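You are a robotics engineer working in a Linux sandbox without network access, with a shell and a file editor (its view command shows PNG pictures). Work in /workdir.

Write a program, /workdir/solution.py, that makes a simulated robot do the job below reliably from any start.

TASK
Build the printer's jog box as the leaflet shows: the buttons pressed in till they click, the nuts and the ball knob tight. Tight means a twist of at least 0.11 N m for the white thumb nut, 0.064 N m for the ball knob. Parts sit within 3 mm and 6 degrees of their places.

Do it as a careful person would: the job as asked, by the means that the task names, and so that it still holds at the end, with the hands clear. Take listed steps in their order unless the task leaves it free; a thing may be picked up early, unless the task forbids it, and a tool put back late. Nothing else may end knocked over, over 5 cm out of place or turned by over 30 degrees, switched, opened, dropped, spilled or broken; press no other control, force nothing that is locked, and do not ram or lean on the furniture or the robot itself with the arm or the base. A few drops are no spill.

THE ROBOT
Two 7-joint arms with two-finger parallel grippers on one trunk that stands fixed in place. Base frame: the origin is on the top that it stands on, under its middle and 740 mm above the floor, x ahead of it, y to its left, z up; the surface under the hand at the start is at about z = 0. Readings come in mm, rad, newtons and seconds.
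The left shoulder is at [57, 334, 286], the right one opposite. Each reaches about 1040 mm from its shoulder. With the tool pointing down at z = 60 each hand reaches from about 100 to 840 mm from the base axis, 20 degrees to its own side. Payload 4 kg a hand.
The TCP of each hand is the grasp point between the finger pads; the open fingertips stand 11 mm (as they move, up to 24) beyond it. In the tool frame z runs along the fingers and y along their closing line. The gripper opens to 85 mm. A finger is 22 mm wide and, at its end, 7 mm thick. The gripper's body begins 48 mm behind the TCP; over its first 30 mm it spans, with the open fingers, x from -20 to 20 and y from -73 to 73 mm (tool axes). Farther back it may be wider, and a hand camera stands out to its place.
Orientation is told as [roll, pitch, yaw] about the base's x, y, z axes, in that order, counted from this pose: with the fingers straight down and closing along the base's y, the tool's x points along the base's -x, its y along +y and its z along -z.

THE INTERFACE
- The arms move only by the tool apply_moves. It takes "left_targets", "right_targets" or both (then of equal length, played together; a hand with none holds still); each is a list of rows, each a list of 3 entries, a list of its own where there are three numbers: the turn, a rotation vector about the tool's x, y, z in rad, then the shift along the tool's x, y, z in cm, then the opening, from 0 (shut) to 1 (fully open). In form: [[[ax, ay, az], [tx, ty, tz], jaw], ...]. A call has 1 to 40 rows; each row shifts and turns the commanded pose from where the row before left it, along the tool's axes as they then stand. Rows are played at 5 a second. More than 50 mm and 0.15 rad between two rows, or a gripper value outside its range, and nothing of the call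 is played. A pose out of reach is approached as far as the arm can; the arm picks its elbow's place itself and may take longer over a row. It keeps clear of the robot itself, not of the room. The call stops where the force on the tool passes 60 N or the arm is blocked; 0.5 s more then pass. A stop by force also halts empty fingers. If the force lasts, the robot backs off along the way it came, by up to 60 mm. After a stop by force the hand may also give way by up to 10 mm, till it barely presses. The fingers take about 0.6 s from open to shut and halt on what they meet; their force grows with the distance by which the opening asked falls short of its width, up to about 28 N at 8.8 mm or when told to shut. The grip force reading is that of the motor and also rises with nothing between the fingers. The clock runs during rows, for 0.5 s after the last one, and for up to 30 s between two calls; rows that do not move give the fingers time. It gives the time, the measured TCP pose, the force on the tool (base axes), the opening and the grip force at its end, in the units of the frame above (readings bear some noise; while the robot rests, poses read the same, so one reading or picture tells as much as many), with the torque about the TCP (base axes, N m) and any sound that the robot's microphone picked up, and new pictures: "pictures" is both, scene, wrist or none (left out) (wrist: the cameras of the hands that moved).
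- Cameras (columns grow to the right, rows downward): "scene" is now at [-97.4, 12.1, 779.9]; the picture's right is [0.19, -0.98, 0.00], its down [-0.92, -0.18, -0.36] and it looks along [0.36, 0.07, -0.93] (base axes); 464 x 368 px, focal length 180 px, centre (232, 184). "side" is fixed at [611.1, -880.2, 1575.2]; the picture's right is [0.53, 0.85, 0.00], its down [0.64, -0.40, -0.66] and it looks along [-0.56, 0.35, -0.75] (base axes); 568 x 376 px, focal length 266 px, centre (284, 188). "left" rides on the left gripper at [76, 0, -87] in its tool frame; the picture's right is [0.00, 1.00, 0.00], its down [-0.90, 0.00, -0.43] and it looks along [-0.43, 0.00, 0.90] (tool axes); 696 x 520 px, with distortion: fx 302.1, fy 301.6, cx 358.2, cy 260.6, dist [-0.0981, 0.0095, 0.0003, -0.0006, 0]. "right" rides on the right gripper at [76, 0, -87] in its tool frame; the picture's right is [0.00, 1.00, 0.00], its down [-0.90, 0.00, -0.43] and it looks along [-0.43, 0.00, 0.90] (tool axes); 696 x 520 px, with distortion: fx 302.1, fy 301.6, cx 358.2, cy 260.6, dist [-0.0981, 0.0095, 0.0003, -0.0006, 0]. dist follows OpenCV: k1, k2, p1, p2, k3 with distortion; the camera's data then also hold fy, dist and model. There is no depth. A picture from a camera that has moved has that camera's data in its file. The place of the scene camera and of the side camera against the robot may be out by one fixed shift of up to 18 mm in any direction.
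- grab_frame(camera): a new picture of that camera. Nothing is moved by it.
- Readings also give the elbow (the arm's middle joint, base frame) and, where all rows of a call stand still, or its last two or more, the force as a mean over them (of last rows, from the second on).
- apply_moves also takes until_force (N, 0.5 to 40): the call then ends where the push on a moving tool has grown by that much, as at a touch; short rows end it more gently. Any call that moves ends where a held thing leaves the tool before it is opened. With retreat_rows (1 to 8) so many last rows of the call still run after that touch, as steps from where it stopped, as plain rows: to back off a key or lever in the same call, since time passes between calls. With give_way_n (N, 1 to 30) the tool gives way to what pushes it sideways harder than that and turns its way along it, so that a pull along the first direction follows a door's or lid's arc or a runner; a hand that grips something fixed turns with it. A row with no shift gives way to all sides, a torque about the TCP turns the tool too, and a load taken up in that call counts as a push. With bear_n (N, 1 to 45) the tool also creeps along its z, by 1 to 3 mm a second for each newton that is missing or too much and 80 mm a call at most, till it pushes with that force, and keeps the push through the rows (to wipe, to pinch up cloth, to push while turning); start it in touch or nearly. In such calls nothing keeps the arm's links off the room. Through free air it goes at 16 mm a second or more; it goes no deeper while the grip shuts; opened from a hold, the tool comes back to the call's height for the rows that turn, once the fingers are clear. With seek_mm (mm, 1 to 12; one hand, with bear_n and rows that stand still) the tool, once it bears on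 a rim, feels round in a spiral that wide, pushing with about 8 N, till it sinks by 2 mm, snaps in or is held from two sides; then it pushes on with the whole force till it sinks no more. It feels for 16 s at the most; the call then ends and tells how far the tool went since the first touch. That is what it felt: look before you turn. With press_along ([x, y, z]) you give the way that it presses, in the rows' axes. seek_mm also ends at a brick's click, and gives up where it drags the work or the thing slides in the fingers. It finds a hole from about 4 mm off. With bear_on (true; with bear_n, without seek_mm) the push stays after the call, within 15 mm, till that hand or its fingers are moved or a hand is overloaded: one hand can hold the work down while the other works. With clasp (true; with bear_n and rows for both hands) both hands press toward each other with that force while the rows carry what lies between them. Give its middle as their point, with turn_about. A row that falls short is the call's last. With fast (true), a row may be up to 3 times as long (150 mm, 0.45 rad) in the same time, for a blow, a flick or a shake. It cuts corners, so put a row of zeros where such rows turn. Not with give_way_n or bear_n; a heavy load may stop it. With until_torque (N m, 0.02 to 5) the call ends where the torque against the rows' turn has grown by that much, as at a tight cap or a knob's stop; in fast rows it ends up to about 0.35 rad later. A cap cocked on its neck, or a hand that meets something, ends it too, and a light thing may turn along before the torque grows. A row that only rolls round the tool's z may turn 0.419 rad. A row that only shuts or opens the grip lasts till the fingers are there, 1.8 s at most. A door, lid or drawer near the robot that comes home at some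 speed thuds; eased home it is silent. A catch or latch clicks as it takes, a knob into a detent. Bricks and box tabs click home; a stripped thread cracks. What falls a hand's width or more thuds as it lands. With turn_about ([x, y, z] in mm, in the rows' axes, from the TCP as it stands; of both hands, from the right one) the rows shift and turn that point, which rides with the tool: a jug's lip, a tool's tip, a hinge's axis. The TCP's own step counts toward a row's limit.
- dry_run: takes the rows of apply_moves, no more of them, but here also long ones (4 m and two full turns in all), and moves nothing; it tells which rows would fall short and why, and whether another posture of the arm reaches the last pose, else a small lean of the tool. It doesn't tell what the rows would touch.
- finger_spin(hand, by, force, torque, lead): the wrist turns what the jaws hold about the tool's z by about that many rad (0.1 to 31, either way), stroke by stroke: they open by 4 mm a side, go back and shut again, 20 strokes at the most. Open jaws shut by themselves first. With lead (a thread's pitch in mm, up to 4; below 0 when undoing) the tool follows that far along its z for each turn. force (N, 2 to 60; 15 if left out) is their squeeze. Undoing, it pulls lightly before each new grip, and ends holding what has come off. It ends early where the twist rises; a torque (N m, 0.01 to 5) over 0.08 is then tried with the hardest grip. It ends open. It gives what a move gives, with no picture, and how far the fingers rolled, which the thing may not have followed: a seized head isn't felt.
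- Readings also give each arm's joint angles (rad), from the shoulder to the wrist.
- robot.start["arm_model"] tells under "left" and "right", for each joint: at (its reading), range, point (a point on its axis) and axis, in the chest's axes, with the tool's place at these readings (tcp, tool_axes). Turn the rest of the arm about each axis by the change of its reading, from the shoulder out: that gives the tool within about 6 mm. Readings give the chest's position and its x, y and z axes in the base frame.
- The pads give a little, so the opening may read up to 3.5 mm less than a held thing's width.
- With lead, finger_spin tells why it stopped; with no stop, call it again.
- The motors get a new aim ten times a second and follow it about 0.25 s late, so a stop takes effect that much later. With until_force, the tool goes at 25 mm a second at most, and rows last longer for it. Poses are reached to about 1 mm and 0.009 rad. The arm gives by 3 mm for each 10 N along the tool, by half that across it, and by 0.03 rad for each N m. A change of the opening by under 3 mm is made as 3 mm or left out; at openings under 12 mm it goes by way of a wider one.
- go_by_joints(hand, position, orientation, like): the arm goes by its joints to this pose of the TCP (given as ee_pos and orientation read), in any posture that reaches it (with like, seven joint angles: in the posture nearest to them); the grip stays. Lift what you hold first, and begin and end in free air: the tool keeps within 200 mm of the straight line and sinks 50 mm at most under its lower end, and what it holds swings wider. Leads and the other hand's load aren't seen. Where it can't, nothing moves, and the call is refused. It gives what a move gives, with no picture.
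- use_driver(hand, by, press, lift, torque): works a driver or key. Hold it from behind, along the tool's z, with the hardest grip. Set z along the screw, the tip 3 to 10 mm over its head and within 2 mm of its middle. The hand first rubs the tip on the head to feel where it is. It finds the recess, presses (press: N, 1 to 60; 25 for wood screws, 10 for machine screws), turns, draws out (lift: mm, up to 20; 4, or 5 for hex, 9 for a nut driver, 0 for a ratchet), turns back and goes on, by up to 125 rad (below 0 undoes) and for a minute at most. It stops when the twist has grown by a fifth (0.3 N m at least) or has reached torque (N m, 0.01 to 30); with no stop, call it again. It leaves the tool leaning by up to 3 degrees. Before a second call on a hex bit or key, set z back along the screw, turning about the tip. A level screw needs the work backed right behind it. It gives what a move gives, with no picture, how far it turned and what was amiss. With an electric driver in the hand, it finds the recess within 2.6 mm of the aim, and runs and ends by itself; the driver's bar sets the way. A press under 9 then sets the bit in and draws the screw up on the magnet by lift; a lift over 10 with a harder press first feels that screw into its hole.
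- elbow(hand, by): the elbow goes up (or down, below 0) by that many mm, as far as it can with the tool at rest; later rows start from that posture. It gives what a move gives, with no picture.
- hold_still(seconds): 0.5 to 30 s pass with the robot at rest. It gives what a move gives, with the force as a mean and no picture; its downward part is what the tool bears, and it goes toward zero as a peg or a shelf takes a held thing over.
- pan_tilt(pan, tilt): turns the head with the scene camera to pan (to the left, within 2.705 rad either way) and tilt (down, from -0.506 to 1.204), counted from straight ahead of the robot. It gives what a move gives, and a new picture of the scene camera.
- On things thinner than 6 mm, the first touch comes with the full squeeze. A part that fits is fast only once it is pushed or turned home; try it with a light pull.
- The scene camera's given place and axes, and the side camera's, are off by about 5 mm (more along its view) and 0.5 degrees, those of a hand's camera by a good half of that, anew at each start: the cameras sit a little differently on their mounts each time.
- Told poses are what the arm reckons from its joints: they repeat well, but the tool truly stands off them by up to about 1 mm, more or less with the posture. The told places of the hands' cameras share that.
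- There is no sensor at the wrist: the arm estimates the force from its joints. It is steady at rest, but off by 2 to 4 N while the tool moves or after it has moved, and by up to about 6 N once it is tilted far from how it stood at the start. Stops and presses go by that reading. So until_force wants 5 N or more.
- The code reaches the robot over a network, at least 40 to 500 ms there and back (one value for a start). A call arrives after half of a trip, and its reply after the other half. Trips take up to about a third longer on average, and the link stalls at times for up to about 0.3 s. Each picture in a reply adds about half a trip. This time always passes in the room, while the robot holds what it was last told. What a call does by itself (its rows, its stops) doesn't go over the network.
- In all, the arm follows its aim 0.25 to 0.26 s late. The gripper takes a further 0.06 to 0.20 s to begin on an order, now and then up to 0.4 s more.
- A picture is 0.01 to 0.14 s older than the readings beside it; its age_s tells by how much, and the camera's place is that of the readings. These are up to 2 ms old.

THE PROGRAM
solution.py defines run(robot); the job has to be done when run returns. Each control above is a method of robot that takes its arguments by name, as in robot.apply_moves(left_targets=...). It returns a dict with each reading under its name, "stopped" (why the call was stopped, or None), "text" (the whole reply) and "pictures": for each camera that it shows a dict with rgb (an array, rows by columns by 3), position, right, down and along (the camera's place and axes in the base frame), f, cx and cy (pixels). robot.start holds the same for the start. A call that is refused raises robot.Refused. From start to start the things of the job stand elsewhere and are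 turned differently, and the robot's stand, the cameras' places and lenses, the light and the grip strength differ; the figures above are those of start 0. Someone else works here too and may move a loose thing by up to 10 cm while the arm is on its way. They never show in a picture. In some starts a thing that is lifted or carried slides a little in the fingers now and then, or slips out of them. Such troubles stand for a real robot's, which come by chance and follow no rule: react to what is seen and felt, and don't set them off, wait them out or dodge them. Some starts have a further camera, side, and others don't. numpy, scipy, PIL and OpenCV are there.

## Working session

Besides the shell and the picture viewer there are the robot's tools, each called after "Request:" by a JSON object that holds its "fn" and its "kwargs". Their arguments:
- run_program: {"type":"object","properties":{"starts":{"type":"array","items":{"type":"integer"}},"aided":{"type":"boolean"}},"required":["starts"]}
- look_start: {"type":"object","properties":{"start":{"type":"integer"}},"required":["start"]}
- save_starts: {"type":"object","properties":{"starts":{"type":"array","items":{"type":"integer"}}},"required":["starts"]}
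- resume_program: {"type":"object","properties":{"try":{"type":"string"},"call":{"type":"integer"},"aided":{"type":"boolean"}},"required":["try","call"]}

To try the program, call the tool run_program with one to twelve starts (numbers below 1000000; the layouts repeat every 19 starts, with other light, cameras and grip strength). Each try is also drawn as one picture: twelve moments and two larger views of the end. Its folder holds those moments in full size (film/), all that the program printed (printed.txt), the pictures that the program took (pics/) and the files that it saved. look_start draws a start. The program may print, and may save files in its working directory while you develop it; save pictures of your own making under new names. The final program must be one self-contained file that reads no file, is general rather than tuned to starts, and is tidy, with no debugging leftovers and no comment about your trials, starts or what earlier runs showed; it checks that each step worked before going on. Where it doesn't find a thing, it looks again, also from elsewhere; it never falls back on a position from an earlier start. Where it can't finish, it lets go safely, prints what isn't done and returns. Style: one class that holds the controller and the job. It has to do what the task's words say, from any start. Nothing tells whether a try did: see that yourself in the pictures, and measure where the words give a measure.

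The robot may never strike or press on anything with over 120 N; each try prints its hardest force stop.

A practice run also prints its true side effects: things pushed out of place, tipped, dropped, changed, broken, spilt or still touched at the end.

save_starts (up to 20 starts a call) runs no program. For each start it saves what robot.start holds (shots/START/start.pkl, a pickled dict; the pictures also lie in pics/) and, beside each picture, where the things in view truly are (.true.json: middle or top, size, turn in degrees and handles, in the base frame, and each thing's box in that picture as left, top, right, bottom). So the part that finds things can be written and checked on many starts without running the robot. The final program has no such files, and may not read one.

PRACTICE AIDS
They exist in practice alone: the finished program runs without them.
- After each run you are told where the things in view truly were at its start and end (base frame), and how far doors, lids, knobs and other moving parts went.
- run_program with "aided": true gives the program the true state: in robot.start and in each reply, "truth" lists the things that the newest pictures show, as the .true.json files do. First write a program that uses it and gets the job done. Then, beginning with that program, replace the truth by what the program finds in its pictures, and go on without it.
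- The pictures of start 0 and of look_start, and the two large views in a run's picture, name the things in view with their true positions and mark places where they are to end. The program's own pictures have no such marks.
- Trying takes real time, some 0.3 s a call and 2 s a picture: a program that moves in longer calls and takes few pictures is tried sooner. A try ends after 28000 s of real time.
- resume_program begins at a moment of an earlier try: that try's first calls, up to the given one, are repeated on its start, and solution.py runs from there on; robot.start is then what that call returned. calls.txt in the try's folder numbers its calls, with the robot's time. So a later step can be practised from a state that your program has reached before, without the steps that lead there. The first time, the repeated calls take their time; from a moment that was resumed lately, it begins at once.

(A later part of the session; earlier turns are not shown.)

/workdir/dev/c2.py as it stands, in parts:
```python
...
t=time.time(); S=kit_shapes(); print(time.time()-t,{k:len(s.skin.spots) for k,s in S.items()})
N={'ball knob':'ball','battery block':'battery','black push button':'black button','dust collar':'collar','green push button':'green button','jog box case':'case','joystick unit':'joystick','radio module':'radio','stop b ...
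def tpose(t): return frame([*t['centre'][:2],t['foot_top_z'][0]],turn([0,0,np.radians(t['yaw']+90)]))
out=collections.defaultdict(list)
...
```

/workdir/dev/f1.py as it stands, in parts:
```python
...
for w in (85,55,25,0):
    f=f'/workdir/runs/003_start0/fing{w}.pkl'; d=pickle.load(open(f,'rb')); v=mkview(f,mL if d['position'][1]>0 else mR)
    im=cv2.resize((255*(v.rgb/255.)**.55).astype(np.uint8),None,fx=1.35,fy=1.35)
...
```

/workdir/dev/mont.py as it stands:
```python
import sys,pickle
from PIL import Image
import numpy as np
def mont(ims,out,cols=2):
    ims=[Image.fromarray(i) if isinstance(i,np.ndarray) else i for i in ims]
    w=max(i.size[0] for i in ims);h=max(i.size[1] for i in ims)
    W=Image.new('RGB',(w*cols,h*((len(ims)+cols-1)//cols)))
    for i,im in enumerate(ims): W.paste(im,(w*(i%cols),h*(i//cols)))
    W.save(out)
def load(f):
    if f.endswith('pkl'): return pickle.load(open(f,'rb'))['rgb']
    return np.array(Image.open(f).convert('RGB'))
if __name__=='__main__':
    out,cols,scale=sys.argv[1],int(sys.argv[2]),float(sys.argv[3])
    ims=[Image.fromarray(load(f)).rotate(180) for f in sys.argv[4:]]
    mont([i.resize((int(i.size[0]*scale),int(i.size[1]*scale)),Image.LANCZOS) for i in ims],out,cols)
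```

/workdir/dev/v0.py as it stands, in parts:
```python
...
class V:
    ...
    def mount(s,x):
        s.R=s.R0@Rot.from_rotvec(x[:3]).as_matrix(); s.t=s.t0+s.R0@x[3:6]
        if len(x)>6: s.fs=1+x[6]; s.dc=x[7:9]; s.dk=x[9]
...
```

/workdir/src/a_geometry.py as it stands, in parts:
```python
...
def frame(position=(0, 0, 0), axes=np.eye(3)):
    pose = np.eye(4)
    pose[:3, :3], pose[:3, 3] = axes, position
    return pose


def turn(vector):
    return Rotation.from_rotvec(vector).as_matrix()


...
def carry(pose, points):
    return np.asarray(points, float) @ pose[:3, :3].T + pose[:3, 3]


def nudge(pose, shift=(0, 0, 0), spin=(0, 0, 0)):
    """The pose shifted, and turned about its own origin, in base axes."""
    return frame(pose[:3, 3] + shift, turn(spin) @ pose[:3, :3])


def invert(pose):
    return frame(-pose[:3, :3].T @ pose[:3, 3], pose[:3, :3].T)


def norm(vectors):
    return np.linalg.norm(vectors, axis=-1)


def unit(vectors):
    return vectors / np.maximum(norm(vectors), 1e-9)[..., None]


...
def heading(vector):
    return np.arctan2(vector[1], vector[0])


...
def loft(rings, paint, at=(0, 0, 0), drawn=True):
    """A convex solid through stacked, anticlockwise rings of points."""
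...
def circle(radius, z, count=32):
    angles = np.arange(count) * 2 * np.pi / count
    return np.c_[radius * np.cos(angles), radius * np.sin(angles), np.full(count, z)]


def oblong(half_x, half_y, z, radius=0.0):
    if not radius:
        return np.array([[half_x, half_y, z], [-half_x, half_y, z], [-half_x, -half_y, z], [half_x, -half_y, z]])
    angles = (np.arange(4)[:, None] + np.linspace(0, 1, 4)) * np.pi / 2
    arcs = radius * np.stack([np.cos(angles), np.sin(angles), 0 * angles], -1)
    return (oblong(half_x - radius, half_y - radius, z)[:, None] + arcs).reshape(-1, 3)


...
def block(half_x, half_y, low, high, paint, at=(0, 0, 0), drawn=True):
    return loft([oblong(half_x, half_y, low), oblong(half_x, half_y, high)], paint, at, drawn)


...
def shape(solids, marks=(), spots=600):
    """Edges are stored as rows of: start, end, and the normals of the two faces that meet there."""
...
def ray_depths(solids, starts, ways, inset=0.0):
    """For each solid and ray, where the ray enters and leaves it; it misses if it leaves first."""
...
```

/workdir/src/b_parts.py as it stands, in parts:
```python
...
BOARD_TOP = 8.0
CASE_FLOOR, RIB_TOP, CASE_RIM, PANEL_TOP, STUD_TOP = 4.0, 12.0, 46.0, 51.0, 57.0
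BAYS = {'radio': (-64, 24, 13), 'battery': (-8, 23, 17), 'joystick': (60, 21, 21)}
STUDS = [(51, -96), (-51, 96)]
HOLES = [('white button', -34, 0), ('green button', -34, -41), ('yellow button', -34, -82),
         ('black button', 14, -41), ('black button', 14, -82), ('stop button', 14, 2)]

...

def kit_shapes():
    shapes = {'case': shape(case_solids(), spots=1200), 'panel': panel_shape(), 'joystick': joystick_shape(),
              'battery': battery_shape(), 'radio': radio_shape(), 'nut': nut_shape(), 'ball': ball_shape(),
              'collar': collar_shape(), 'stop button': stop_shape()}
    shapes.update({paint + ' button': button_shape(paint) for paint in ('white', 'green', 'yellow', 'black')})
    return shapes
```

View /tmp/f.png

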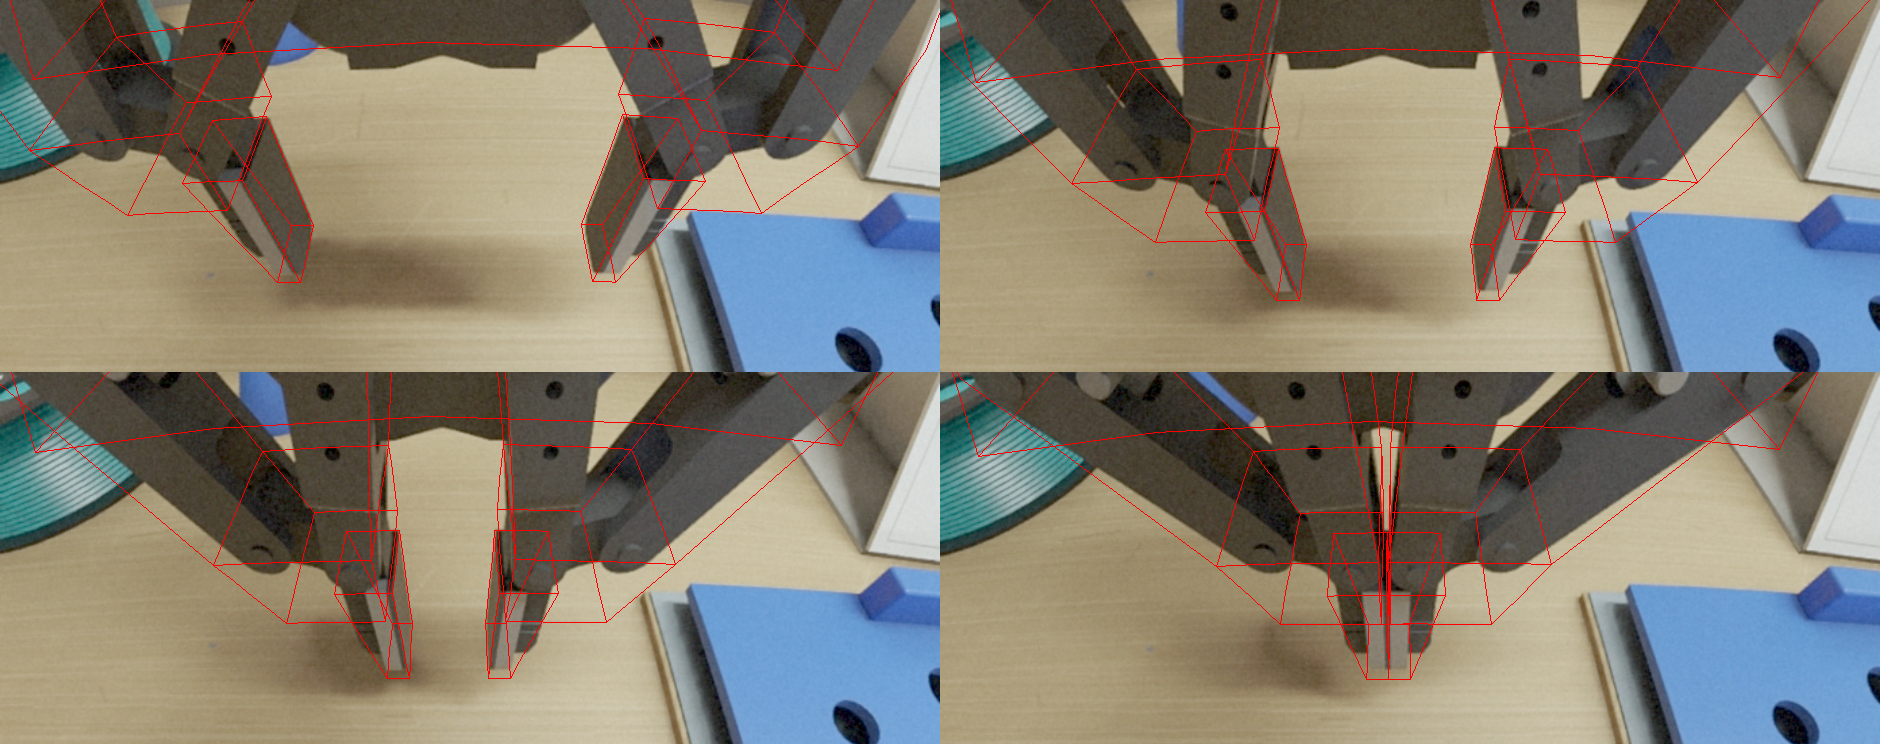

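```bash
cd /workdir; cat >> src/b_parts.py <<'E'


# ---------------------------------------------------------------- the hand

OPEN = 85.0
CAMERA = frame((76, 0, -87), np.c_[Y, unit(np.array([-0.9, 0, -0.436])), unit(np.array([-0.436, 0, 0.9]))])


def fingertip(width):
    """How far the fingertips stand beyond the TCP at an opening."""
    return np.interp(width, [12, 25, 40, 55, 70, 85], [24.3, 24, 22.4, 20, 15.9, 10.8])


def finger_solids(width):
    tip, gap = fingertip(width), width / 2
    sections = [(19.5, 6, 64 + width / 16, -80), (19.5, gap + 1, gap + 32, tip - 58), (15, gap + 1, gap + 30, tip - 46),
                (11, gap, gap + 14, tip - 36), (11, gap, gap + 7, tip)]
    solids = [block(37, 43, -140, -64, 'black')]
    for side in (-1, 1):
        rings = [oblong(half, (outer - inner) / 2, z) + side * (outer + inner) / 2 * Y
                 for half, inner, outer, z in sections]
        solids += [loft(pair, 'black') for pair in zip(rings, rings[1:])]
    return solids
E
cat > src/c_fitting.py <<'E'


# ---------------------------------------------------------------- pictures

# Chroma (two numbers), its spread along and across that hue, log brightness and its spread.
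PAINTS = {
    'board': (-0.023, -0.031, 0.006, 0.004, 0.0, 0.24), 'wood': (0.051, 0.105, 0.016, 0.007, -0.08, 0.25),
    'mat': (-0.142, -0.033, 0.018, 0.010, -0.37, 0.2), 'white': (0.001, 0.002, 0.010, 0.005, 0.08, 0.3),
    'black': (-0.003, -0.004, 0.025, 0.016, -0.95, 0.3), 'blue': (-0.082, -0.206, 0.06, 0.014, -0.15, 0.25),
    'teal': (-0.16, -0.09, 0.05, 0.016, -0.2, 0.35), 'green': (-0.2, 0.032, 0.07, 0.016, -0.4, 0.35),
    'yellow': (0.042, 0.25, 0.08, 0.013, -0.25, 0.35), 'orange': (0.2, 0.27, 0.07, 0.03, -0.33, 0.25),
    'red': (0.3, 0.16, 0.11, 0.022, -0.38, 0.3)}
LOOKS_LIKE = {'metal': ('white', 'black'), 'brass': ('wood', 'yellow'), 'cyan': ('teal',)}
TONES = np.array([[0.3, 0.5, 0.2], [1.4, -1.4, 0], [0.6, 0.6, -1.2]], np.float32)


def paint_odds(colours):
    """Likelihood of each paint for white-balanced colours."""
    red, green, blue = np.moveaxis(colours.astype(np.float32), -1, 0)
    total = red + green + blue + 60
    first, second, light = (red - green) / total, ((red + green) / 2 - blue) / total, np.log(total / 450)
    grain, odds = (1.5 / total) ** 2, []
    for a, b, along, across, mean, spread in PAINTS.values():
        cos, sin = (float(value) for value in unit(np.array([a, b])))
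        along, across = along ** 2 + grain, across ** 2 + grain
        miss = (((first - a) * cos + (second - b) * sin) ** 2 / along
                + ((second - b) * cos - (first - a) * sin) ** 2 / across + ((light - mean) / spread) ** 2)
        odds.append((1 + miss / 7) ** -5 / (np.sqrt(along * across) * spread))
    return np.array(odds)


def white_balance(views):
    """Channel gains under which a camera's pictures show the known paints best."""
    colours = np.concatenate([view.smooth[::9, ::9][view.clear[::9, ::9] > 0] for view in views])
    colours = colours[::max(1, len(colours) // 2500)]
    gains = np.full(3, 150 / np.percentile(colours.mean(1), 75))
    for step in (0.02, 0.004):
        steps = np.exp(np.arange(-9, 10) * step)
        trials = [gains * [a, 1, b] / np.cbrt(a * b) for a in steps for b in steps]
        gains = max(trials, key=lambda trial: np.log(paint_odds(colours * trial).sum(0) + 30).sum())
    return gains.astype(np.float32)


def make_view(picture, hand, tool, width):
    axes = np.c_[picture['right'], picture['down'], picture['along']]
    told = frame(picture['position'], Rotation.from_matrix(axes).as_matrix())
    rgb = np.asarray(picture['rgb'], np.float32)
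    view = Record(hand=hand, tool=tool, width=width, told=told, pose=told, blockers=[], shares=None,
                  focal=np.array([picture['f'], picture.get('fy', picture['f'])]),
                  centre=np.array([picture['cx'], picture['cy']]), dist=np.array(picture.get('dist', np.zeros(5))),
                  smooth=cv2.GaussianBlur(rgb, (0, 0), 0.7), clear=np.zeros(rgb.shape[:2], np.float32))
    view.clear[4:-4, 4:-4] = 1
    hide(view, finger_solids(width), tool, 10)
    return view


def adjust(view, mount, gains):
    """Applies what is known of the camera's mount and colour cast."""
    view.pose = view.told @ frame(mount[:3], turn(mount[3:]))
    colours = view.smooth * gains
    view.tones = colours @ TONES.T
    odds = paint_odds(colours)
    view.shares = dict(zip(PAINTS, (odds / (odds.sum(0) + 3)).astype(np.float16)))
    view.clear[4:-4, 4:-4] = 1
    hide(view, finger_solids(view.width), view.tool, 2)


def changed(view, **fields):
    return Record(**{**vars(view), **fields})


def hide(view, solids, pose, margin):
    """Takes what these solids cover out of the part of the picture that is used."""
    for solid in solids:
        corners = carry(pose, solid.corners)
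        corners = corners[(corners - view.pose[:3, 3]) @ view.pose[:3, 2] > 0]
        if len(corners) > 2:
            outline = cv2.convexHull(np.round(project(view, corners)).astype(np.int32))
            cv2.fillConvexPoly(view.clear, outline, 0)
            cv2.polylines(view.clear, [outline], True, 0, 2 * margin)


def project(view, points):
    local = (points - view.pose[:3, 3]) @ view.pose[:3, :3]
    depth = np.maximum(local[..., 2], np.hypot(local[..., 0], local[..., 1]) / 2.2 + 1e-6)
    x, y = local[..., 0] / depth, local[..., 1] / depth
    k1, k2, p1, p2, k3 = view.dist
    r = x * x + y * y
    radial = 1 + r * (k1 + r * (k2 + r * k3))
    bent = np.stack([x * radial + 2 * p1 * x * y + p2 * (r + 2 * x * x),
                     y * radial + p1 * (r + 2 * y * y) + 2 * p2 * x * y], -1)
    return bent * view.focal + view.centre


def sample(image, pixels):
    """Values of an image at any array of pixel places; 0 outside it."""
    flat = pixels.reshape(-1, 2).astype(np.float32)
    grid = np.concatenate([flat, np.zeros((256 - len(flat) % 256, 2), np.float32)]).reshape(-1, 256, 2)
    values = cv2.remap(image, grid, None, cv2.INTER_LINEAR)
    return values.reshape(-1, *image.shape[2:])[:len(flat)].reshape(pixels.shape[:-1] + image.shape[2:])


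# ---------------------------------------------------------------- fitting shapes to edges

def edge_points(body, which, part):
    start, end = body.edges[which, 0], body.edges[which, 1]
    return start + (end - start) * part[:, None]


def blocked(body, pose, points, eye):
    """Which points a body hides from the eye."""
    points, eye = carry(invert(pose), points), carry(invert(pose), eye)
    ways = unit(eye - points)
    near = norm(np.cross(body.middle - points, ways)) < body.radius
    enter, leave = ray_depths(body.solids, points[near], ways[near], inset=0.1)
    near[near] = ((enter < leave) & (leave > 1.5)).any(0)
    return near


def contour(body, pose, view, most=260):
    """Points on the edges of a body that show in a view, with their outward normals in the picture."""
    eye = carry(invert(pose), view.pose[:3, 3])
    start, end, one, other = body.edges.transpose(1, 0, 2)
    sight = eye - start
    front = (one * sight).sum(1) > 0, (other * sight).sum(1) > 0
    shown = (front[0] != front[1]) | (body.sharp & front[0])
    length = shown * norm(np.cross(end - start, unit(sight))) / norm(sight) * view.focal[0]
    total = np.cumsum(length)
    stops = np.arange(0.7, total[-1], max(1.5, total[-1] / most))
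    which = np.searchsorted(total, stops)
    part = 1 - (total[which] - stops) / length[which]
    local = edge_points(body, which, part)
    sight = unit(eye - local)
    outward = unit(np.cross((end - start)[which], sight))
    outward *= np.where((outward * (one + other)[which]).sum(1) < 0, -1, 1)[:, None]
    enter, leave = ray_depths(body.solids, local, sight, inset=0.1)
    seen = ~((enter < leave) & (leave > 0)).any(0)
    enter, leave = ray_depths(body.solids, local + 0.5 * outward, sight)
    outer = ~(enter < leave).any(0)
    points = carry(pose, local)
    pixels = project(view, points)
    tangent = unit(project(view, carry(pose, local + 0.1 * unit(end - start)[which])) - pixels)
    normal = tangent[:, ::-1] * [1, -1]
    aside = project(view, carry(pose, local + outward)) - pixels
    normal *= np.where((normal * aside).sum(1) < 0, -1, 1)[:, None]
    seen &= sample(view.clear, pixels) > 0.99
    for blocker, blocker_pose in view.blockers:
        if blocker is not body:
            seen &= ~blocked(blocker, blocker_pose, points, view.pose[:3, 3])
    return Record(points=local[seen], pixels=pixels[seen], normal=normal[seen], outer=outer[seen])


def nearest_edges(view, line, reach):
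    """Offset to the likeliest edge along each normal, and a weight for it."""
    steps = np.arange(-reach - 1.5, reach + 1.6, 0.5)
    places = line.pixels[:, None] + steps[:, None] * line.normal[:, None]
    tangent = line.normal[:, None, ::-1] * [1, -1]
    colour = sum(sample(view.tones, places + side * tangent) for side in (-1.2, 0, 1.2)) / 3
    strength = norm(colour[:, 2:] - colour[:, :-2]) / (colour[..., 0].mean(1, keepdims=True) + 40)
    left, middle, right, steps = strength[:, :-2], strength[:, 1:-1], strength[:, 2:], steps[2:-2]
    merit = (middle >= left) * (middle > right) * np.minimum(middle, 0.08 + 0.2 * middle)
    merit *= np.exp(-0.5 * (steps / (0.6 * reach)) ** 2) * (sample(view.clear, places[:, 2:-2]) > 0.5)
    best = np.arange(len(merit)), merit.argmax(1)
    left, middle, right = left[best], middle[best], right[best]
    offset = steps[best[1]] + 0.25 * (right - left) / np.maximum(2 * middle - left - right, 1e-6)
    weight = (merit[best] > 0) * middle ** 2 / (middle ** 2 + 0.04 ** 2)
    return np.where(weight > 0, offset, 0), weight


def fit(scene, spread, reaches, start=None, most=260):
    """Finds the numbers for which the edges of scene(numbers) lie on those in the pictures.

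    scene gives a list of (body, pose, view); spread is how far each number may be from zero.
    """
    spread = np.asarray(spread, float)
    numbers = np.zeros(len(spread)) if start is None else np.array(start, float)
    for reach in reaches:
        items = scene(numbers)
        lines = [contour(*item, most) for item in items]
        found = [nearest_edges(item[2], line, reach) for item, line in zip(items, lines)]
        offset, weight = (np.concatenate(column) for column in zip(*found))
        weight *= np.concatenate([np.where(line.outer, 1.0, 0.6) for line in lines])
        slopes = []
        for step in np.diag(spread * 1e-3):
            moved = [project(view, carry(pose, line.points)) - line.pixels
                     for (_, pose, view), line in zip(scene(numbers + step), lines)]
            slopes.append(np.concatenate([(m * line.normal).sum(1) for m, line in zip(moved, lines)]) * 1e3)
        slopes, change = np.array(slopes).T, np.zeros(len(spread))
        for _ in range(5):
            trust = 0.5 * weight / (1 + ((offset - slopes @ change) / (0.3 * reach)) ** 2) ** 2
            change = np.linalg.solve(slopes.T * trust @ slopes + np.eye(len(spread)),
                                     slopes.T @ (trust * offset) - numbers / spread)
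        numbers += change * spread
    return numbers


def edge_support(body, pose, views):
    """Share of a body's edges that the pictures bear out."""
    hits, count = 0.0, 20.0
    for view in views:
        line = contour(body, pose, view)
        offset, weight = nearest_edges(view, line, 2)
        worth = np.where(line.outer, 1.0, 0.5)
        hits, count = hits + (worth * weight * np.exp(-0.5 * (offset / 0.8) ** 2)).sum(), count + worth.sum()
    return hits / count
E
cat > dev/vis.py <<'E'
import sys,pickle,os,glob,time
sys.path.insert(0,os.path.dirname(__file__))
from mont import *
for _f in sorted(glob.glob('/workdir/src/[a-e]_*.py')): exec(compile(open(_f).read(),_f,'exec'))
N={'ball knob':'ball','battery block':'battery','black push button':'black button','dust collar':'collar','green push button':'green button','jog box case':'case','joystick unit':'joystick','radio module':'radio','stop button':'stop button','white push button':'white button','white thumb nut':'nut','yellow push button':'yellow button','button panel':'panel','jog box leaflet':'leaflet','jog box parts board':'board'}
def tpose(t): return frame([*t['centre'][:2],t['foot_top_z'][0]],turn([0,0,np.radians(t['yaw']+90)]))
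def raw(f):
    d=pickle.load(open(f,'rb')); v=make_view(d,d.get('hand'),frame(*d['tool']),d['width']); v.rgb=d['rgb']; v.truth=d.get('truth'); return v
def load_views(fs,mount=np.zeros(6),gains=None):
    vs=[raw(f) for f in fs]
    if gains is None: gains=white_balance(vs)
    for v in vs: adjust(v,mount,gains); v.gains=gains
    return vs
def mounted(v,m):
    w=changed(v,pose=v.told@frame(m[:3],turn(m[3:6])))
    if len(m)>6: w.focal=v.focal*(1+m[6])
    return w
def draw(items,size=450,pad=1.25,v=None):
    v=v or items[0][2]; lines=[contour(*it,most=500) for it in items]
    P=np.concatenate([project(v,carry(it[1],it[0].corners)) for it in items]); c=(P.min(0)+P.max(0))/2; r=(P.max(0)-P.min(0)).max()/2*pad
    k=size/(2*r); M=np.array([[-k,0,size/2+k*c[0]],[0,-k,size/2+k*c[1]]])
    im=cv2.warpAffine(v.rgb if hasattr(v,'rgb') else v.smooth.astype(np.uint8),M,(size,size),flags=cv2.INTER_CUBIC)
    for l in lines:
        for p,o in zip(l.pixels,l.outer):
            q=M@[*p,1]; cv2.circle(im,(int(q[0]*16),int(q[1]*16)),12,(255,0,255) if o else (0,255,0),-1,cv2.LINE_AA,4)
    return im
def resid(it,reach=2):
    l=contour(*it); o,w=nearest_edges(it[2],l,reach); g=w>0.5
    return len(o),round(g.mean(),2),round(float(np.median(abs(o[g]))),2)
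PC=dict(board=(110,130,150),wood=(150,120,80),mat=(30,90,70),white=(255,255,255),black=(0,0,0),blue=(0,0,255),teal=(0,220,220),green=(0,255,0),yellow=(255,255,0),orange=(255,128,0),red=(255,0,0))
def paintmap(v):
    rest=1-sum(s.astype(np.float32) for s in v.shares.values())
    im=sum(s.astype(np.float32)[...,None]*np.array(PC[k]) for k,s in v.shares.items())+rest[...,None]*[255,0,255]
    return (im*v.clear[...,None]+(1-v.clear[...,None])*60).astype(np.uint8)[::-1,::-1]
def ortho(v,c,z,hx,hy,res=0.25,grid=10):
    Xs,Ys=np.meshgrid(np.arange(hx,-hx-1e-6,-res),np.arange(hy,-hy-1e-6,-res),indexing='ij')
    uv=project(v,np.stack([Xs+c[0],Ys+c[1],Xs*0+z],-1)).astype(np.float32)
    im=cv2.remap(v.rgb,uv[...,0],uv[...,1],cv2.INTER_CUBIC)
    if grid:
        for x in range(-int(hx//grid)*grid,int(hx)+1,grid):
            for y in range(-int(hy//grid)*grid,int(hy)+1,grid):
                cv2.circle(im,(int((hy-y)/res),int((hx-x)/res)),2 if x and y else 3,(255,0,0) if x and y else (0,0,255),-1)
    return im
E
cat > dev/c4.py <<'E'
from vis import *
ims=[]
for s in range(2,9):
  for h in 'lr':
    t=time.time(); vs=load_views([f'/workdir/runs/007_start{s}/s{k}{h}.pkl' for k in range(4)]); g=1/vs[0].gains
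    print(s,h,np.round(g/g.mean(),3),np.round(g.mean(),2),round(time.time()-t,1))
    if s in(4,6,7): ims+=[paintmap(vs[k]) for k in ((2,) if h=='l' else (0,2))]
mont([Image.fromarray(i).resize((600,448)) for i in ims],'/tmp/p.png',3)
E
cd dev; rm -f /tmp/p.png; python3 c4.py
```

```text
2 l [1.001 1.009 0.989] 1.09 1.0
2 r [1.076 0.989 0.935] 1.02 1.1
3 l [0.988 1.012 1.   ] 1.1 1.1
3 r [1.004 1.016 0.98 ] 0.97 1.0
4 l [1.072 1.055 0.874] 1.03 1.3
4 r [1.033 1.013 0.954] 0.96 1.2
5 l [0.95  1.017 1.033] 0.88 1.1
5 r [0.991 1.011 0.999] 0.92 1.0
6 l [1.036 1.007 0.956] 0.89 1.1
6 r [1.104 1.003 0.893] 0.81 1.1
7 l [1.031 0.994 0.975] 0.95 1.0
7 r [0.97  1.013 1.017] 0.9 1.0
8 l [1.02  1.012 0.968] 0.87 1.0
8 r [1.029 1.001 0.97 ] 0.79 1.0
```

View /tmp/p.png

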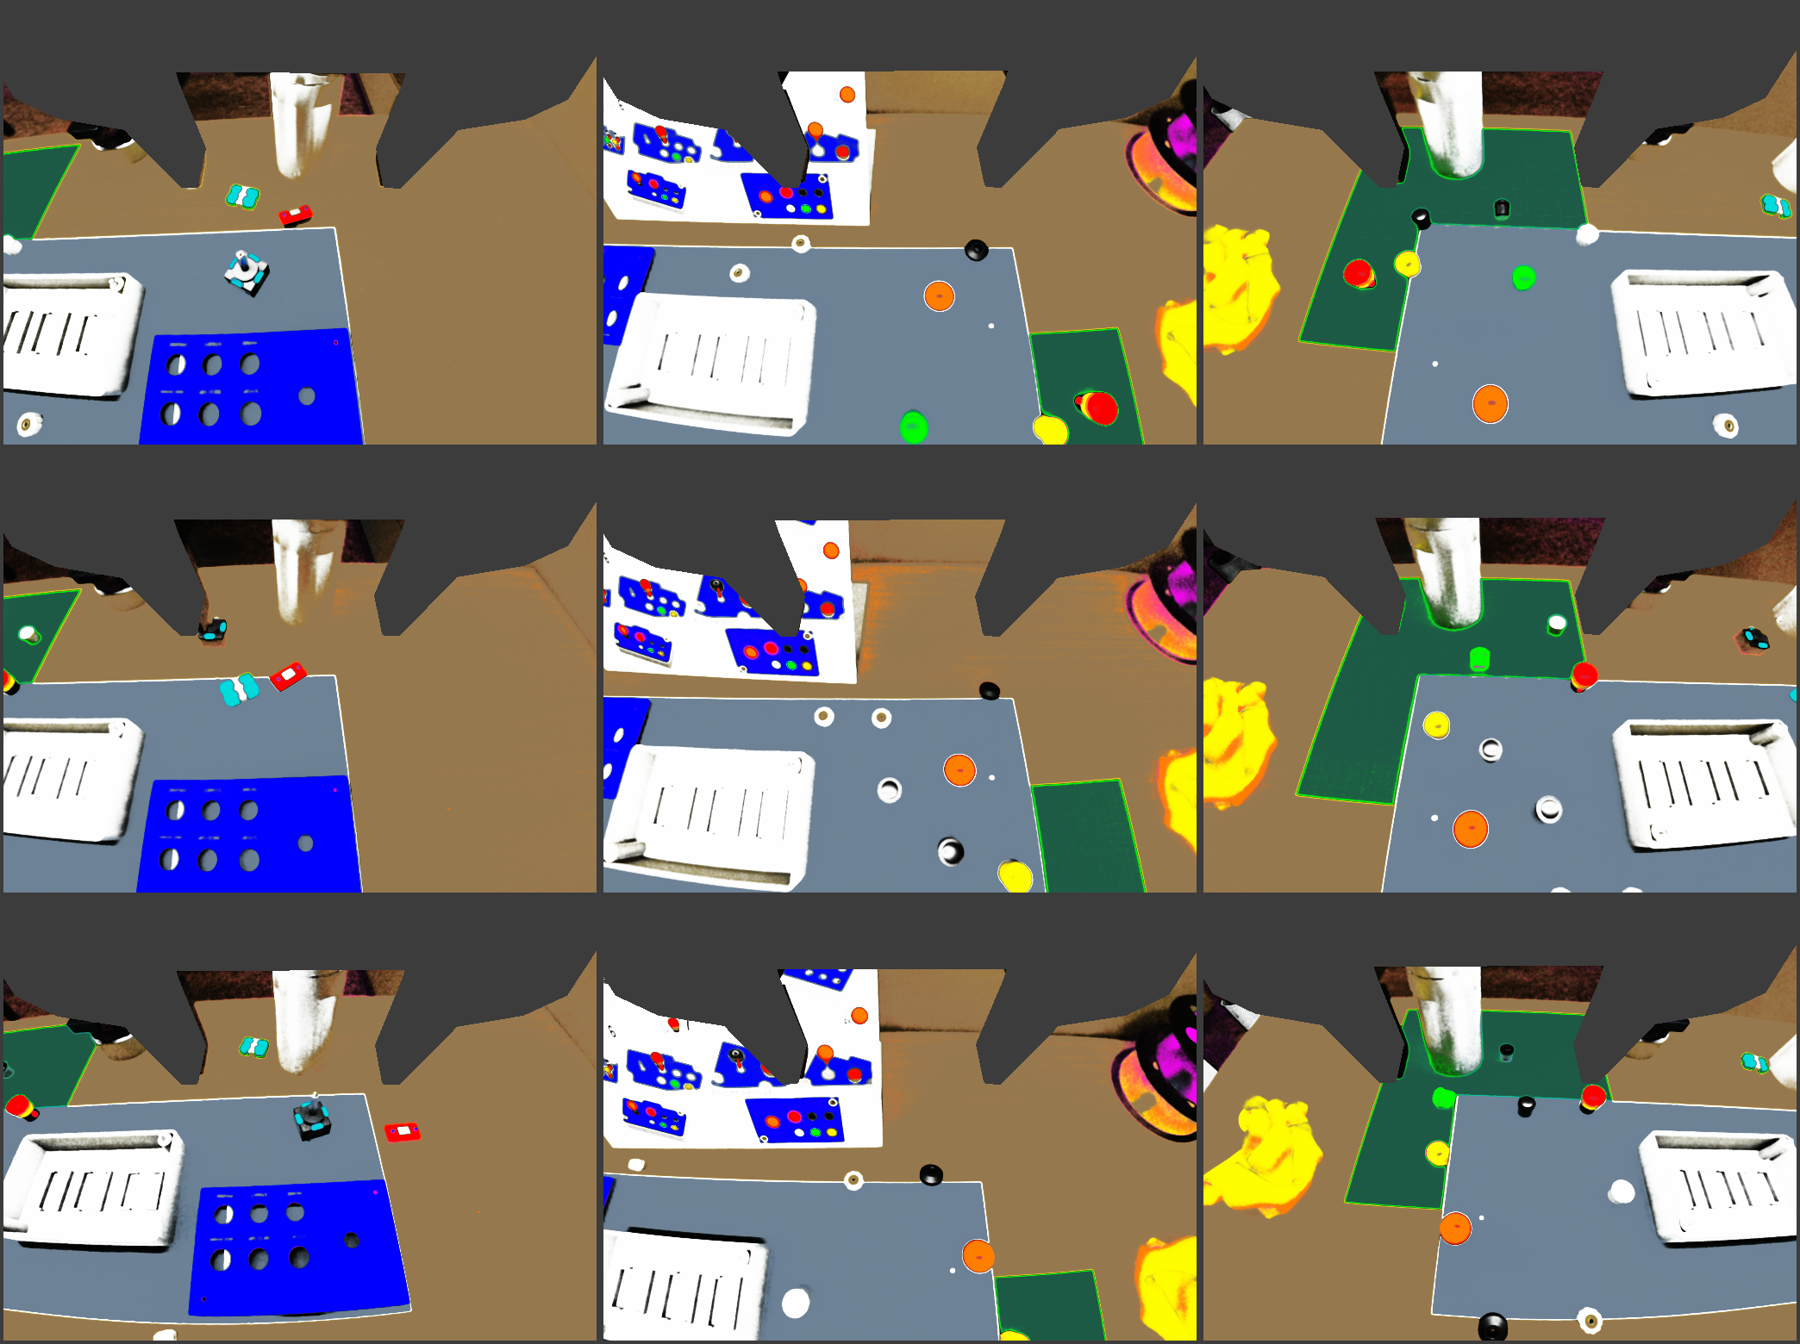

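```bash
cd /workdir; python3 - <<'E'
s=open('src/c_fitting.py').read()
s=s.replace('''    rgb = np.asarray(picture['rgb'], np.float32)
''','''    rgb = np.asarray(picture['rgb'], np.uint8)
''')
s=s.replace('''smooth=cv2.GaussianBlur(rgb, (0, 0), 0.7), clear=np.zeros(rgb.shape[:2], np.float32))''','''rgb=rgb, clear=np.zeros(rgb.shape[:2], np.float32))''')
s=s.replace('''    colours = view.smooth * gains
''','''    colours = cv2.GaussianBlur(view.rgb * gains, (0, 0), 0.7)
''')
s=s.replace('''[view.smooth[::9, ::9][view.clear[::9, ::9] > 0] for view in views]''','''[cv2.blur(view.rgb, (3, 3))[::9, ::9][view.clear[::9, ::9] > 0] for view in views]''')
s=s.replace('''(odds / (odds.sum(0) + 3)).astype(np.float16)))''','''(255 * odds / (odds.sum(0) + 3)).astype(np.uint8)))''')
s=s.replace('''    hide(view, finger_solids(view.width), view.tool, 2)''','''    hide(view, finger_solids(view.width), view.tool, 2)''')
open('src/c_fitting.py','w').write(s)
s=open('dev/vis.py').read()
s=s.replace("rest=1-sum(s.astype(np.float32) for","rest=1-sum(s/255 for").replace("im=sum(s.astype(np.float32)[...,None]","im=sum((s/255)[...,None]")
open('dev/vis.py','w').write(s)
E
cat > src/d_finding.py <<'E'


# ---------------------------------------------------------------- finding shapes by their paints

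def evidence(body, view):
    """For each paint of a body, how far each pixel speaks for it (1) or against it (-1)."""
    paints, index = np.unique(body.skin.paints, return_inverse=True)
    own = [sum(view.shares[name] / np.float32(255) for name in LOOKS_LIKE.get(paint, [paint])) for paint in paints]
    family = sum(view.shares[paint] / np.float32(255) for paint in paints if paint in PAINTS)
    glint = view.shares['white'] / np.float32(255) * ('white' not in paints) * view.clear
    layers = [(share + np.maximum(share, family) - 1) * view.clear for share in own]
    return Record(view=view, layers=np.array(layers + [glint]), index=index)


def overlap(body, poses, proof):
    """For each pose: the area in pixels on which the picture agrees with the body, and the area in view."""
    skin, view = body.skin, proof.view
    axes, origins = poses[:, :3, :3], poses[:, :3, 3]
    sight = view.pose[:3, 3] - origins - axes @ body.middle
    eyes = unit(np.einsum('hji,hj->hi', axes, sight))
    area = np.maximum(eyes @ skin.normals.T, 0) * skin.shown[(eyes @ SIGHTS.T).argmax(1)]
    area *= (view.focal[0] / norm(sight))[:, None] ** 2
    pixels = project(view, skin.spots @ axes.transpose(0, 2, 1) + origins[:, None])
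    columns, rows = np.moveaxis(np.clip(pixels + 0.5, 0, np.array(view.clear.shape[::-1]) - 1).astype(int), -1, 0)
    mirrors = unit(unit(sight) + Z)
    shiny = np.einsum('hji,hj->hi', axes, mirrors) @ skin.normals.T > 0.9
    agreement = proof.layers[proof.index, rows, columns] + 1.5 * shiny * proof.layers[-1, rows, columns]
    return (area * agreement).sum(1), (area * view.clear[rows, columns]).sum(1)


def climb(body, poses, views, spread, rounds=7, batch=160):
    """Moves poses at random toward a better overlap, dropping the worse ones; gives the rest, best first."""
    proofs, chance = [evidence(body, view) for view in views], np.random.default_rng(0)
    scales = [norm(view.pose[:3, 3] - carry(poses[0], body.middle)) / view.focal[0] for view in views]

    def merit(trials):
        return sum(overlap(body, trials, proof)[0] * scale for proof, scale in zip(proofs, scales))

    poses = np.array(poses)
    merits = merit(poses)
    for number in range(rounds):
        best = np.argsort(-merits)[:max(6, batch >> (number + 1))]
        poses, merits, tries = poses[best], merits[best], batch // len(best)
        steps = chance.normal(size=(len(best) * tries, 6)) * spread * 0.72 ** number
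        steps *= chance.random(steps.shape) < 0.7
        trials = np.repeat(poses, tries, axis=0)
        middles = trials[:, :3, 3] + trials[:, :3, :3] @ body.middle
        trials[:, :3, :3] = turn(steps[:, 3:]) @ trials[:, :3, :3]
        trials[:, :3, 3] = middles + steps[:, :3] - trials[:, :3, :3] @ body.middle
        found = merit(trials).reshape(len(best), tries)
        better = found.max(1) > merits
        poses[better] = trials.reshape(len(best), tries, 4, 4)[np.arange(len(best)), found.argmax(1)][better]
        merits = np.maximum(merits, found.max(1))
    return poses[np.argsort(-merits)]


def agreement(body, pose, views):
    """Agreeing area in square mm, as a mean over the views, and its share of the body's area."""
    areas = np.array([np.concatenate(overlap(body, pose[None], evidence(body, view)))
                      * (norm(view.pose[:3, 3] - carry(pose, body.middle)) / view.focal[0]) ** 2 for view in views])
    return areas[:, 0].mean(), areas[:, 0].sum() / (areas[:, 1].sum() + 50)


def blobs(views, paint, radius, height):
    """Places at a height where the views show a patch of a paint with about this radius, best first."""
    step = 3.0
    grid = np.stack(np.meshgrid(np.arange(-60, 700, step), np.arange(-640, 640, step), [height], indexing='ij'), -1)[:, :, 0]
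    total, count = 0, 0.3
    for view in views:
        pixels = project(view, grid)
        seen = sample(view.clear, pixels)
        share = sample(view.shares[paint], pixels) * seen / 255
        inner, outer, inner_seen, outer_seen = (cv2.GaussianBlur(image, (0, 0), size * radius / step)
                                                for image in (share, seen) for size in (0.55, 1.7))
        weight = np.maximum(2 * inner_seen - 1, 0) * unit(view.pose[:3, 3] - grid)[..., 2] ** 2
        total = total + weight * (inner / (inner_seen + 1e-3) - 1.5 * outer / (outer_seen + 1e-3))
        count = count + weight
    response = (total / count).astype(np.float32)
    peaks = (response >= cv2.dilate(response, np.ones((9, 9)))) & (response > 0.04)
    return grid[peaks][np.argsort(-response[peaks])], -np.sort(-response[peaks])
E
cat >> src/b_parts.py <<'E'
E
python3 - <<'E'
s=open('/workdir/src/b_parts.py').read()
s=s.replace('''def kit_shapes():
    shapes = {''','''def board_shape():
    return shape([block(145, 370, 0, BOARD_TOP, 'board')], spots=1500)


def leaflet_shape():
    """The easel: a sheet that leans back from its foot, which is the origin."""
    rings = [oblong(half, 210, z) + (185 - half) * X for half, z in ((92.5, 0), (0.5, 265))]
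    return shape([loft(rings, 'white')], spots=1500)


def kit_shapes():
    shapes = {'board': board_shape(), 'leaflet': leaflet_shape(),
              ''')
open('/workdir/src/b_parts.py','w').write(s)
E
cat > dev/d1.py <<'E'
from vis import *
S=kit_shapes()
def flat(x,y,z,a): return frame([x,y,z],turn([0,0,a]))
def big(kind,views,z,xs,ys,yaws):
    b=S[kind]; poses=np.array([flat(x,y,z,a) for x in xs for y in ys for a in yaws])
    ps=climb(b,poses,views,np.array([15,15,0,0,0,.1]),rounds=8,batch=96)
    return ps[0]
for s in range(2,9):
    V={h:load_views([f'/workdir/runs/007_start{s}/s{k}{h}.pkl' for k in range(4)]) for h in 'lr'}; vs=V['l']+V['r']
    T={N[t['name']]:t for v in vs for t in v.truth if t['name'] in N}
    P={}
    for kind,z,xs,ys,yaws in [('board',0,range(240,420,40),range(-160,200,40),[0]),('panel',20,range(200,560,40),range(-400,500,40),[0]),('case',8,range(200,480,40),range(-300,300,40),[0]),('leaflet',0,range(440,600,40),range(-300,300,50),[0])]:
        t=time.time(); p=big(kind,vs,z,xs,ys,yaws); P[kind]=p
        print(s,kind,np.round(p[:3,3]),round(np.degrees(heading(p[:3,0])),1),T.get(kind,{}).get('centre'),T.get(kind,{}).get('yaw'),np.round(agreement(S[kind],p,vs),2),round(time.time()-t,1))
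    ms={}
    for h in 'lr':
        t=time.time()
        def sc(x): return [(S[k],nudge(P[k],[x[6+3*i],x[7+3*i],0],[0,0,x[8+3*i]]),mounted(v,x[:6])) for v in V[h] for i,k in enumerate(('case','panel'))]
        x=fit(sc,[2,2,4,.005,.005,.005]+[3,3,.02]*2,[12,8,6,4,3,2,2],most=300); ms[h]=x[:6]
        print('   ',h,np.round(x[:3],1),np.round(x[3:6]*1e3,1),np.round(sc(x)[0][1][:2,3],1),np.round(sc(x)[1][1][:2,3],1),round(time.time()-t,1))
    pickle.dump((P,ms),open(f'/tmp/big{s}.pkl','wb'))
E
cd dev; python3 d1.py
```

```text
2 board [337.  46.   0.] 1.1 [340.0, 50.0, 10.0] -90.0 [4.120738e+04 4.000000e-01] 0.9
2 panel [407. 301.  20.] -0.7 [407.0, 300.0, 33.0] -90.0 [9.86832e+03 7.70000e-01] 0.4
2 case [337.  48.   8.] -0.7 [340.0, 50.0, 36.0] -90.0 [1.438602e+04 7.800000e-01] 0.7
2 leaflet [509. -52.   0.] 5.3 [610.0, -35.0, 133.0] -87.0 [7.02863e+03 2.20000e-01] 0.9
    l [-2.   2.9  4.3] [-6.  -2.7  1. ] [339.5  49.8] [406.4 300.3] 0.2
    r [2.9 1.1 1.3] [-0.1  6.8  2.3] [339.7  49.7] [406.6 304.8] 0.2
3 board [340. -39.   0.] 0.2 [340.0, 0.0, 10.0] -90.0 [4.868577e+04 4.700000e-01] 0.9
3 panel [408. 254.  20.] 0.1 [407.0, 250.0, 33.0] -90.0 [1.084767e+04 7.900000e-01] 0.3
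3 case [339.   0.   8.] -0.9 [340.0, 0.0, 36.0] -90.0 [1.488716e+04 8.200000e-01] 0.6
3 leaflet [529. -14.   0.] -0.4 [624.0, -12.0, 133.0] -91.0 [6.99039e+03 2.40000e-01] 0.7
    l [1.1 1.  0.3] [-3.6  3.1 -5.4] [339.7   1.6] [405.8 252.1] 0.2
    r [1.7 0.7 3.5] [ 4.6  2.9 -1.7] [339.1   1.5] [406.  253.4] 0.2
4 board [335. -36.   0.] 1.0 [340.0, 0.0, 10.0] -90.0 [4.335639e+04 4.200000e-01] 0.9
4 panel [406. 250.  20.] -0.1 [407.0, 250.0, 33.0] -90.0 [1.082291e+04 7.700000e-01] 0.4
4 case [340.   2.   8.] 0.3 [340.0, 0.0, 36.0] -90.0 [1.489301e+04 8.200000e-01] 0.7
4 leaflet [526.  44.   0.] -2.1 [618.0, 40.0, 133.0] -91.0 [7.92356e+03 2.70000e-01] 0.7
    l [-0.1  2.  -7.7] [-1.2  1.8 -0.2] [340.6   0.5] [407.  250.9] 0.2
    r [ 1.9  0.  -6.4] [-0.8  0.6 -2.8] [339.5   1.7] [406.8 257.5] 0.2
5 board [340. -66.   0.] -0.3 [340.0, -50.0, 10.0] -90.0 [4.563108e+04 4.400000e-01] 0.8
5 panel [408. 198.  20.] -0.9 [407.0, 200.0, 33.0] -90.0 [1.215259e+04 8.300000e-01] 0.4
5 case [340. -53.   8.] 0.2 [340.0, -50.0, 36.0] -90.0 [1.421817e+04 8.100000e-01] 0.7
5 leaflet [529. -60.   0.] 1.8 [620.0, -47.0, 133.0] -88.0 [6.10167e+03 2.10000e-01] 0.8
    l [ 0.2 -0.1  2.9] [-2.8 -0.7 -7.1] [340.8 -50. ] [407.5 200.3] 0.2
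    r [ 2.2 -1.   0.4] [-3.2  2.6 -1.6] [340.6 -50.4] [408.2 200.3] 0.2
6 board [337. -31.   0.] 0.3 [340.0, 0.0, 10.0] -90.0 [4.13924e+04 4.00000e-01] 0.8
6 panel [405. 248.  20.] -0.6 [407.0, 250.0, 33.0] -90.0 [1.116194e+04 7.900000e-01] 0.4
6 case [342.   2.   8.] -0.2 [340.0, 0.0, 36.0] -90.0 [1.418776e+04 7.800000e-01] 0.6
6 leaflet [516.  56.   0.] -3.3 [612.0, 52.0, 133.0] -93.0 [6.10633e+03 2.00000e-01] 0.8
    l [ 2.1 -0.1 -8.7] [-4.3 -0.3 -4.5] [340.2  -0.9] [407.5 249.5] 0.3
    r [ 1.6  0.9 -3.1] [-3.5 -1.1  1. ] [341.4   1.3] [406.8 252.3] 0.2
7 board [290.  53.   0.] 0.6 [290.0, 50.0, 10.0] -90.0 [3.488283e+04 3.500000e-01] 0.8
7 panel [357. 302.  20.] -0.8 [357.0, 300.0, 33.0] -90.0 [1.098524e+04 8.000000e-01] 0.4
7 case [290.  49.   8.] 0.6 [290.0, 50.0, 36.0] -90.0 [1.372262e+04 7.600000e-01] 0.6
7 leaflet [481.  13.   0.] 0.2 [573.0, 23.0, 133.0] -89.0 [6.47729e+03 1.90000e-01] 0.7
    l [ 2.8 -1.  -1.2] [-2.3  2.8  4.6] [290.7  49.9] [357.3 300.5] 0.2
    r [ 1.3 -0.2 -5.3] [-5.3  1.1 -3.7] [288.5  50.2] [355.5 300.4] 0.2
8 board [340. -43.   0.] 0.9 [340.0, 0.0, 10.0] -90.0 [4.398658e+04 4.300000e-01] 0.8
8 panel [405. 248.  20.] -0.6 [407.0, 250.0, 33.0] -90.0 [1.106065e+04 7.800000e-01] 0.4
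8 case [341.  -3.   8.] 1.1 [340.0, 0.0, 36.0] -90.0 [1.421476e+04 7.900000e-01] 0.7
8 leaflet [529. -51.   0.] 3.2 [619.0, -39.0, 133.0] -88.0 [5.71948e+03 1.90000e-01] 0.9
    l [-0.3  0.9  3.4] [-3.9 -0.4  0.8] [339.9  -0.5] [407.1 250. ] 0.2
    r [1.4 0.8 2.5] [ 1.1 -1.2 -2.9] [342.3   1.7] [408.6 253.1] 0.2
```

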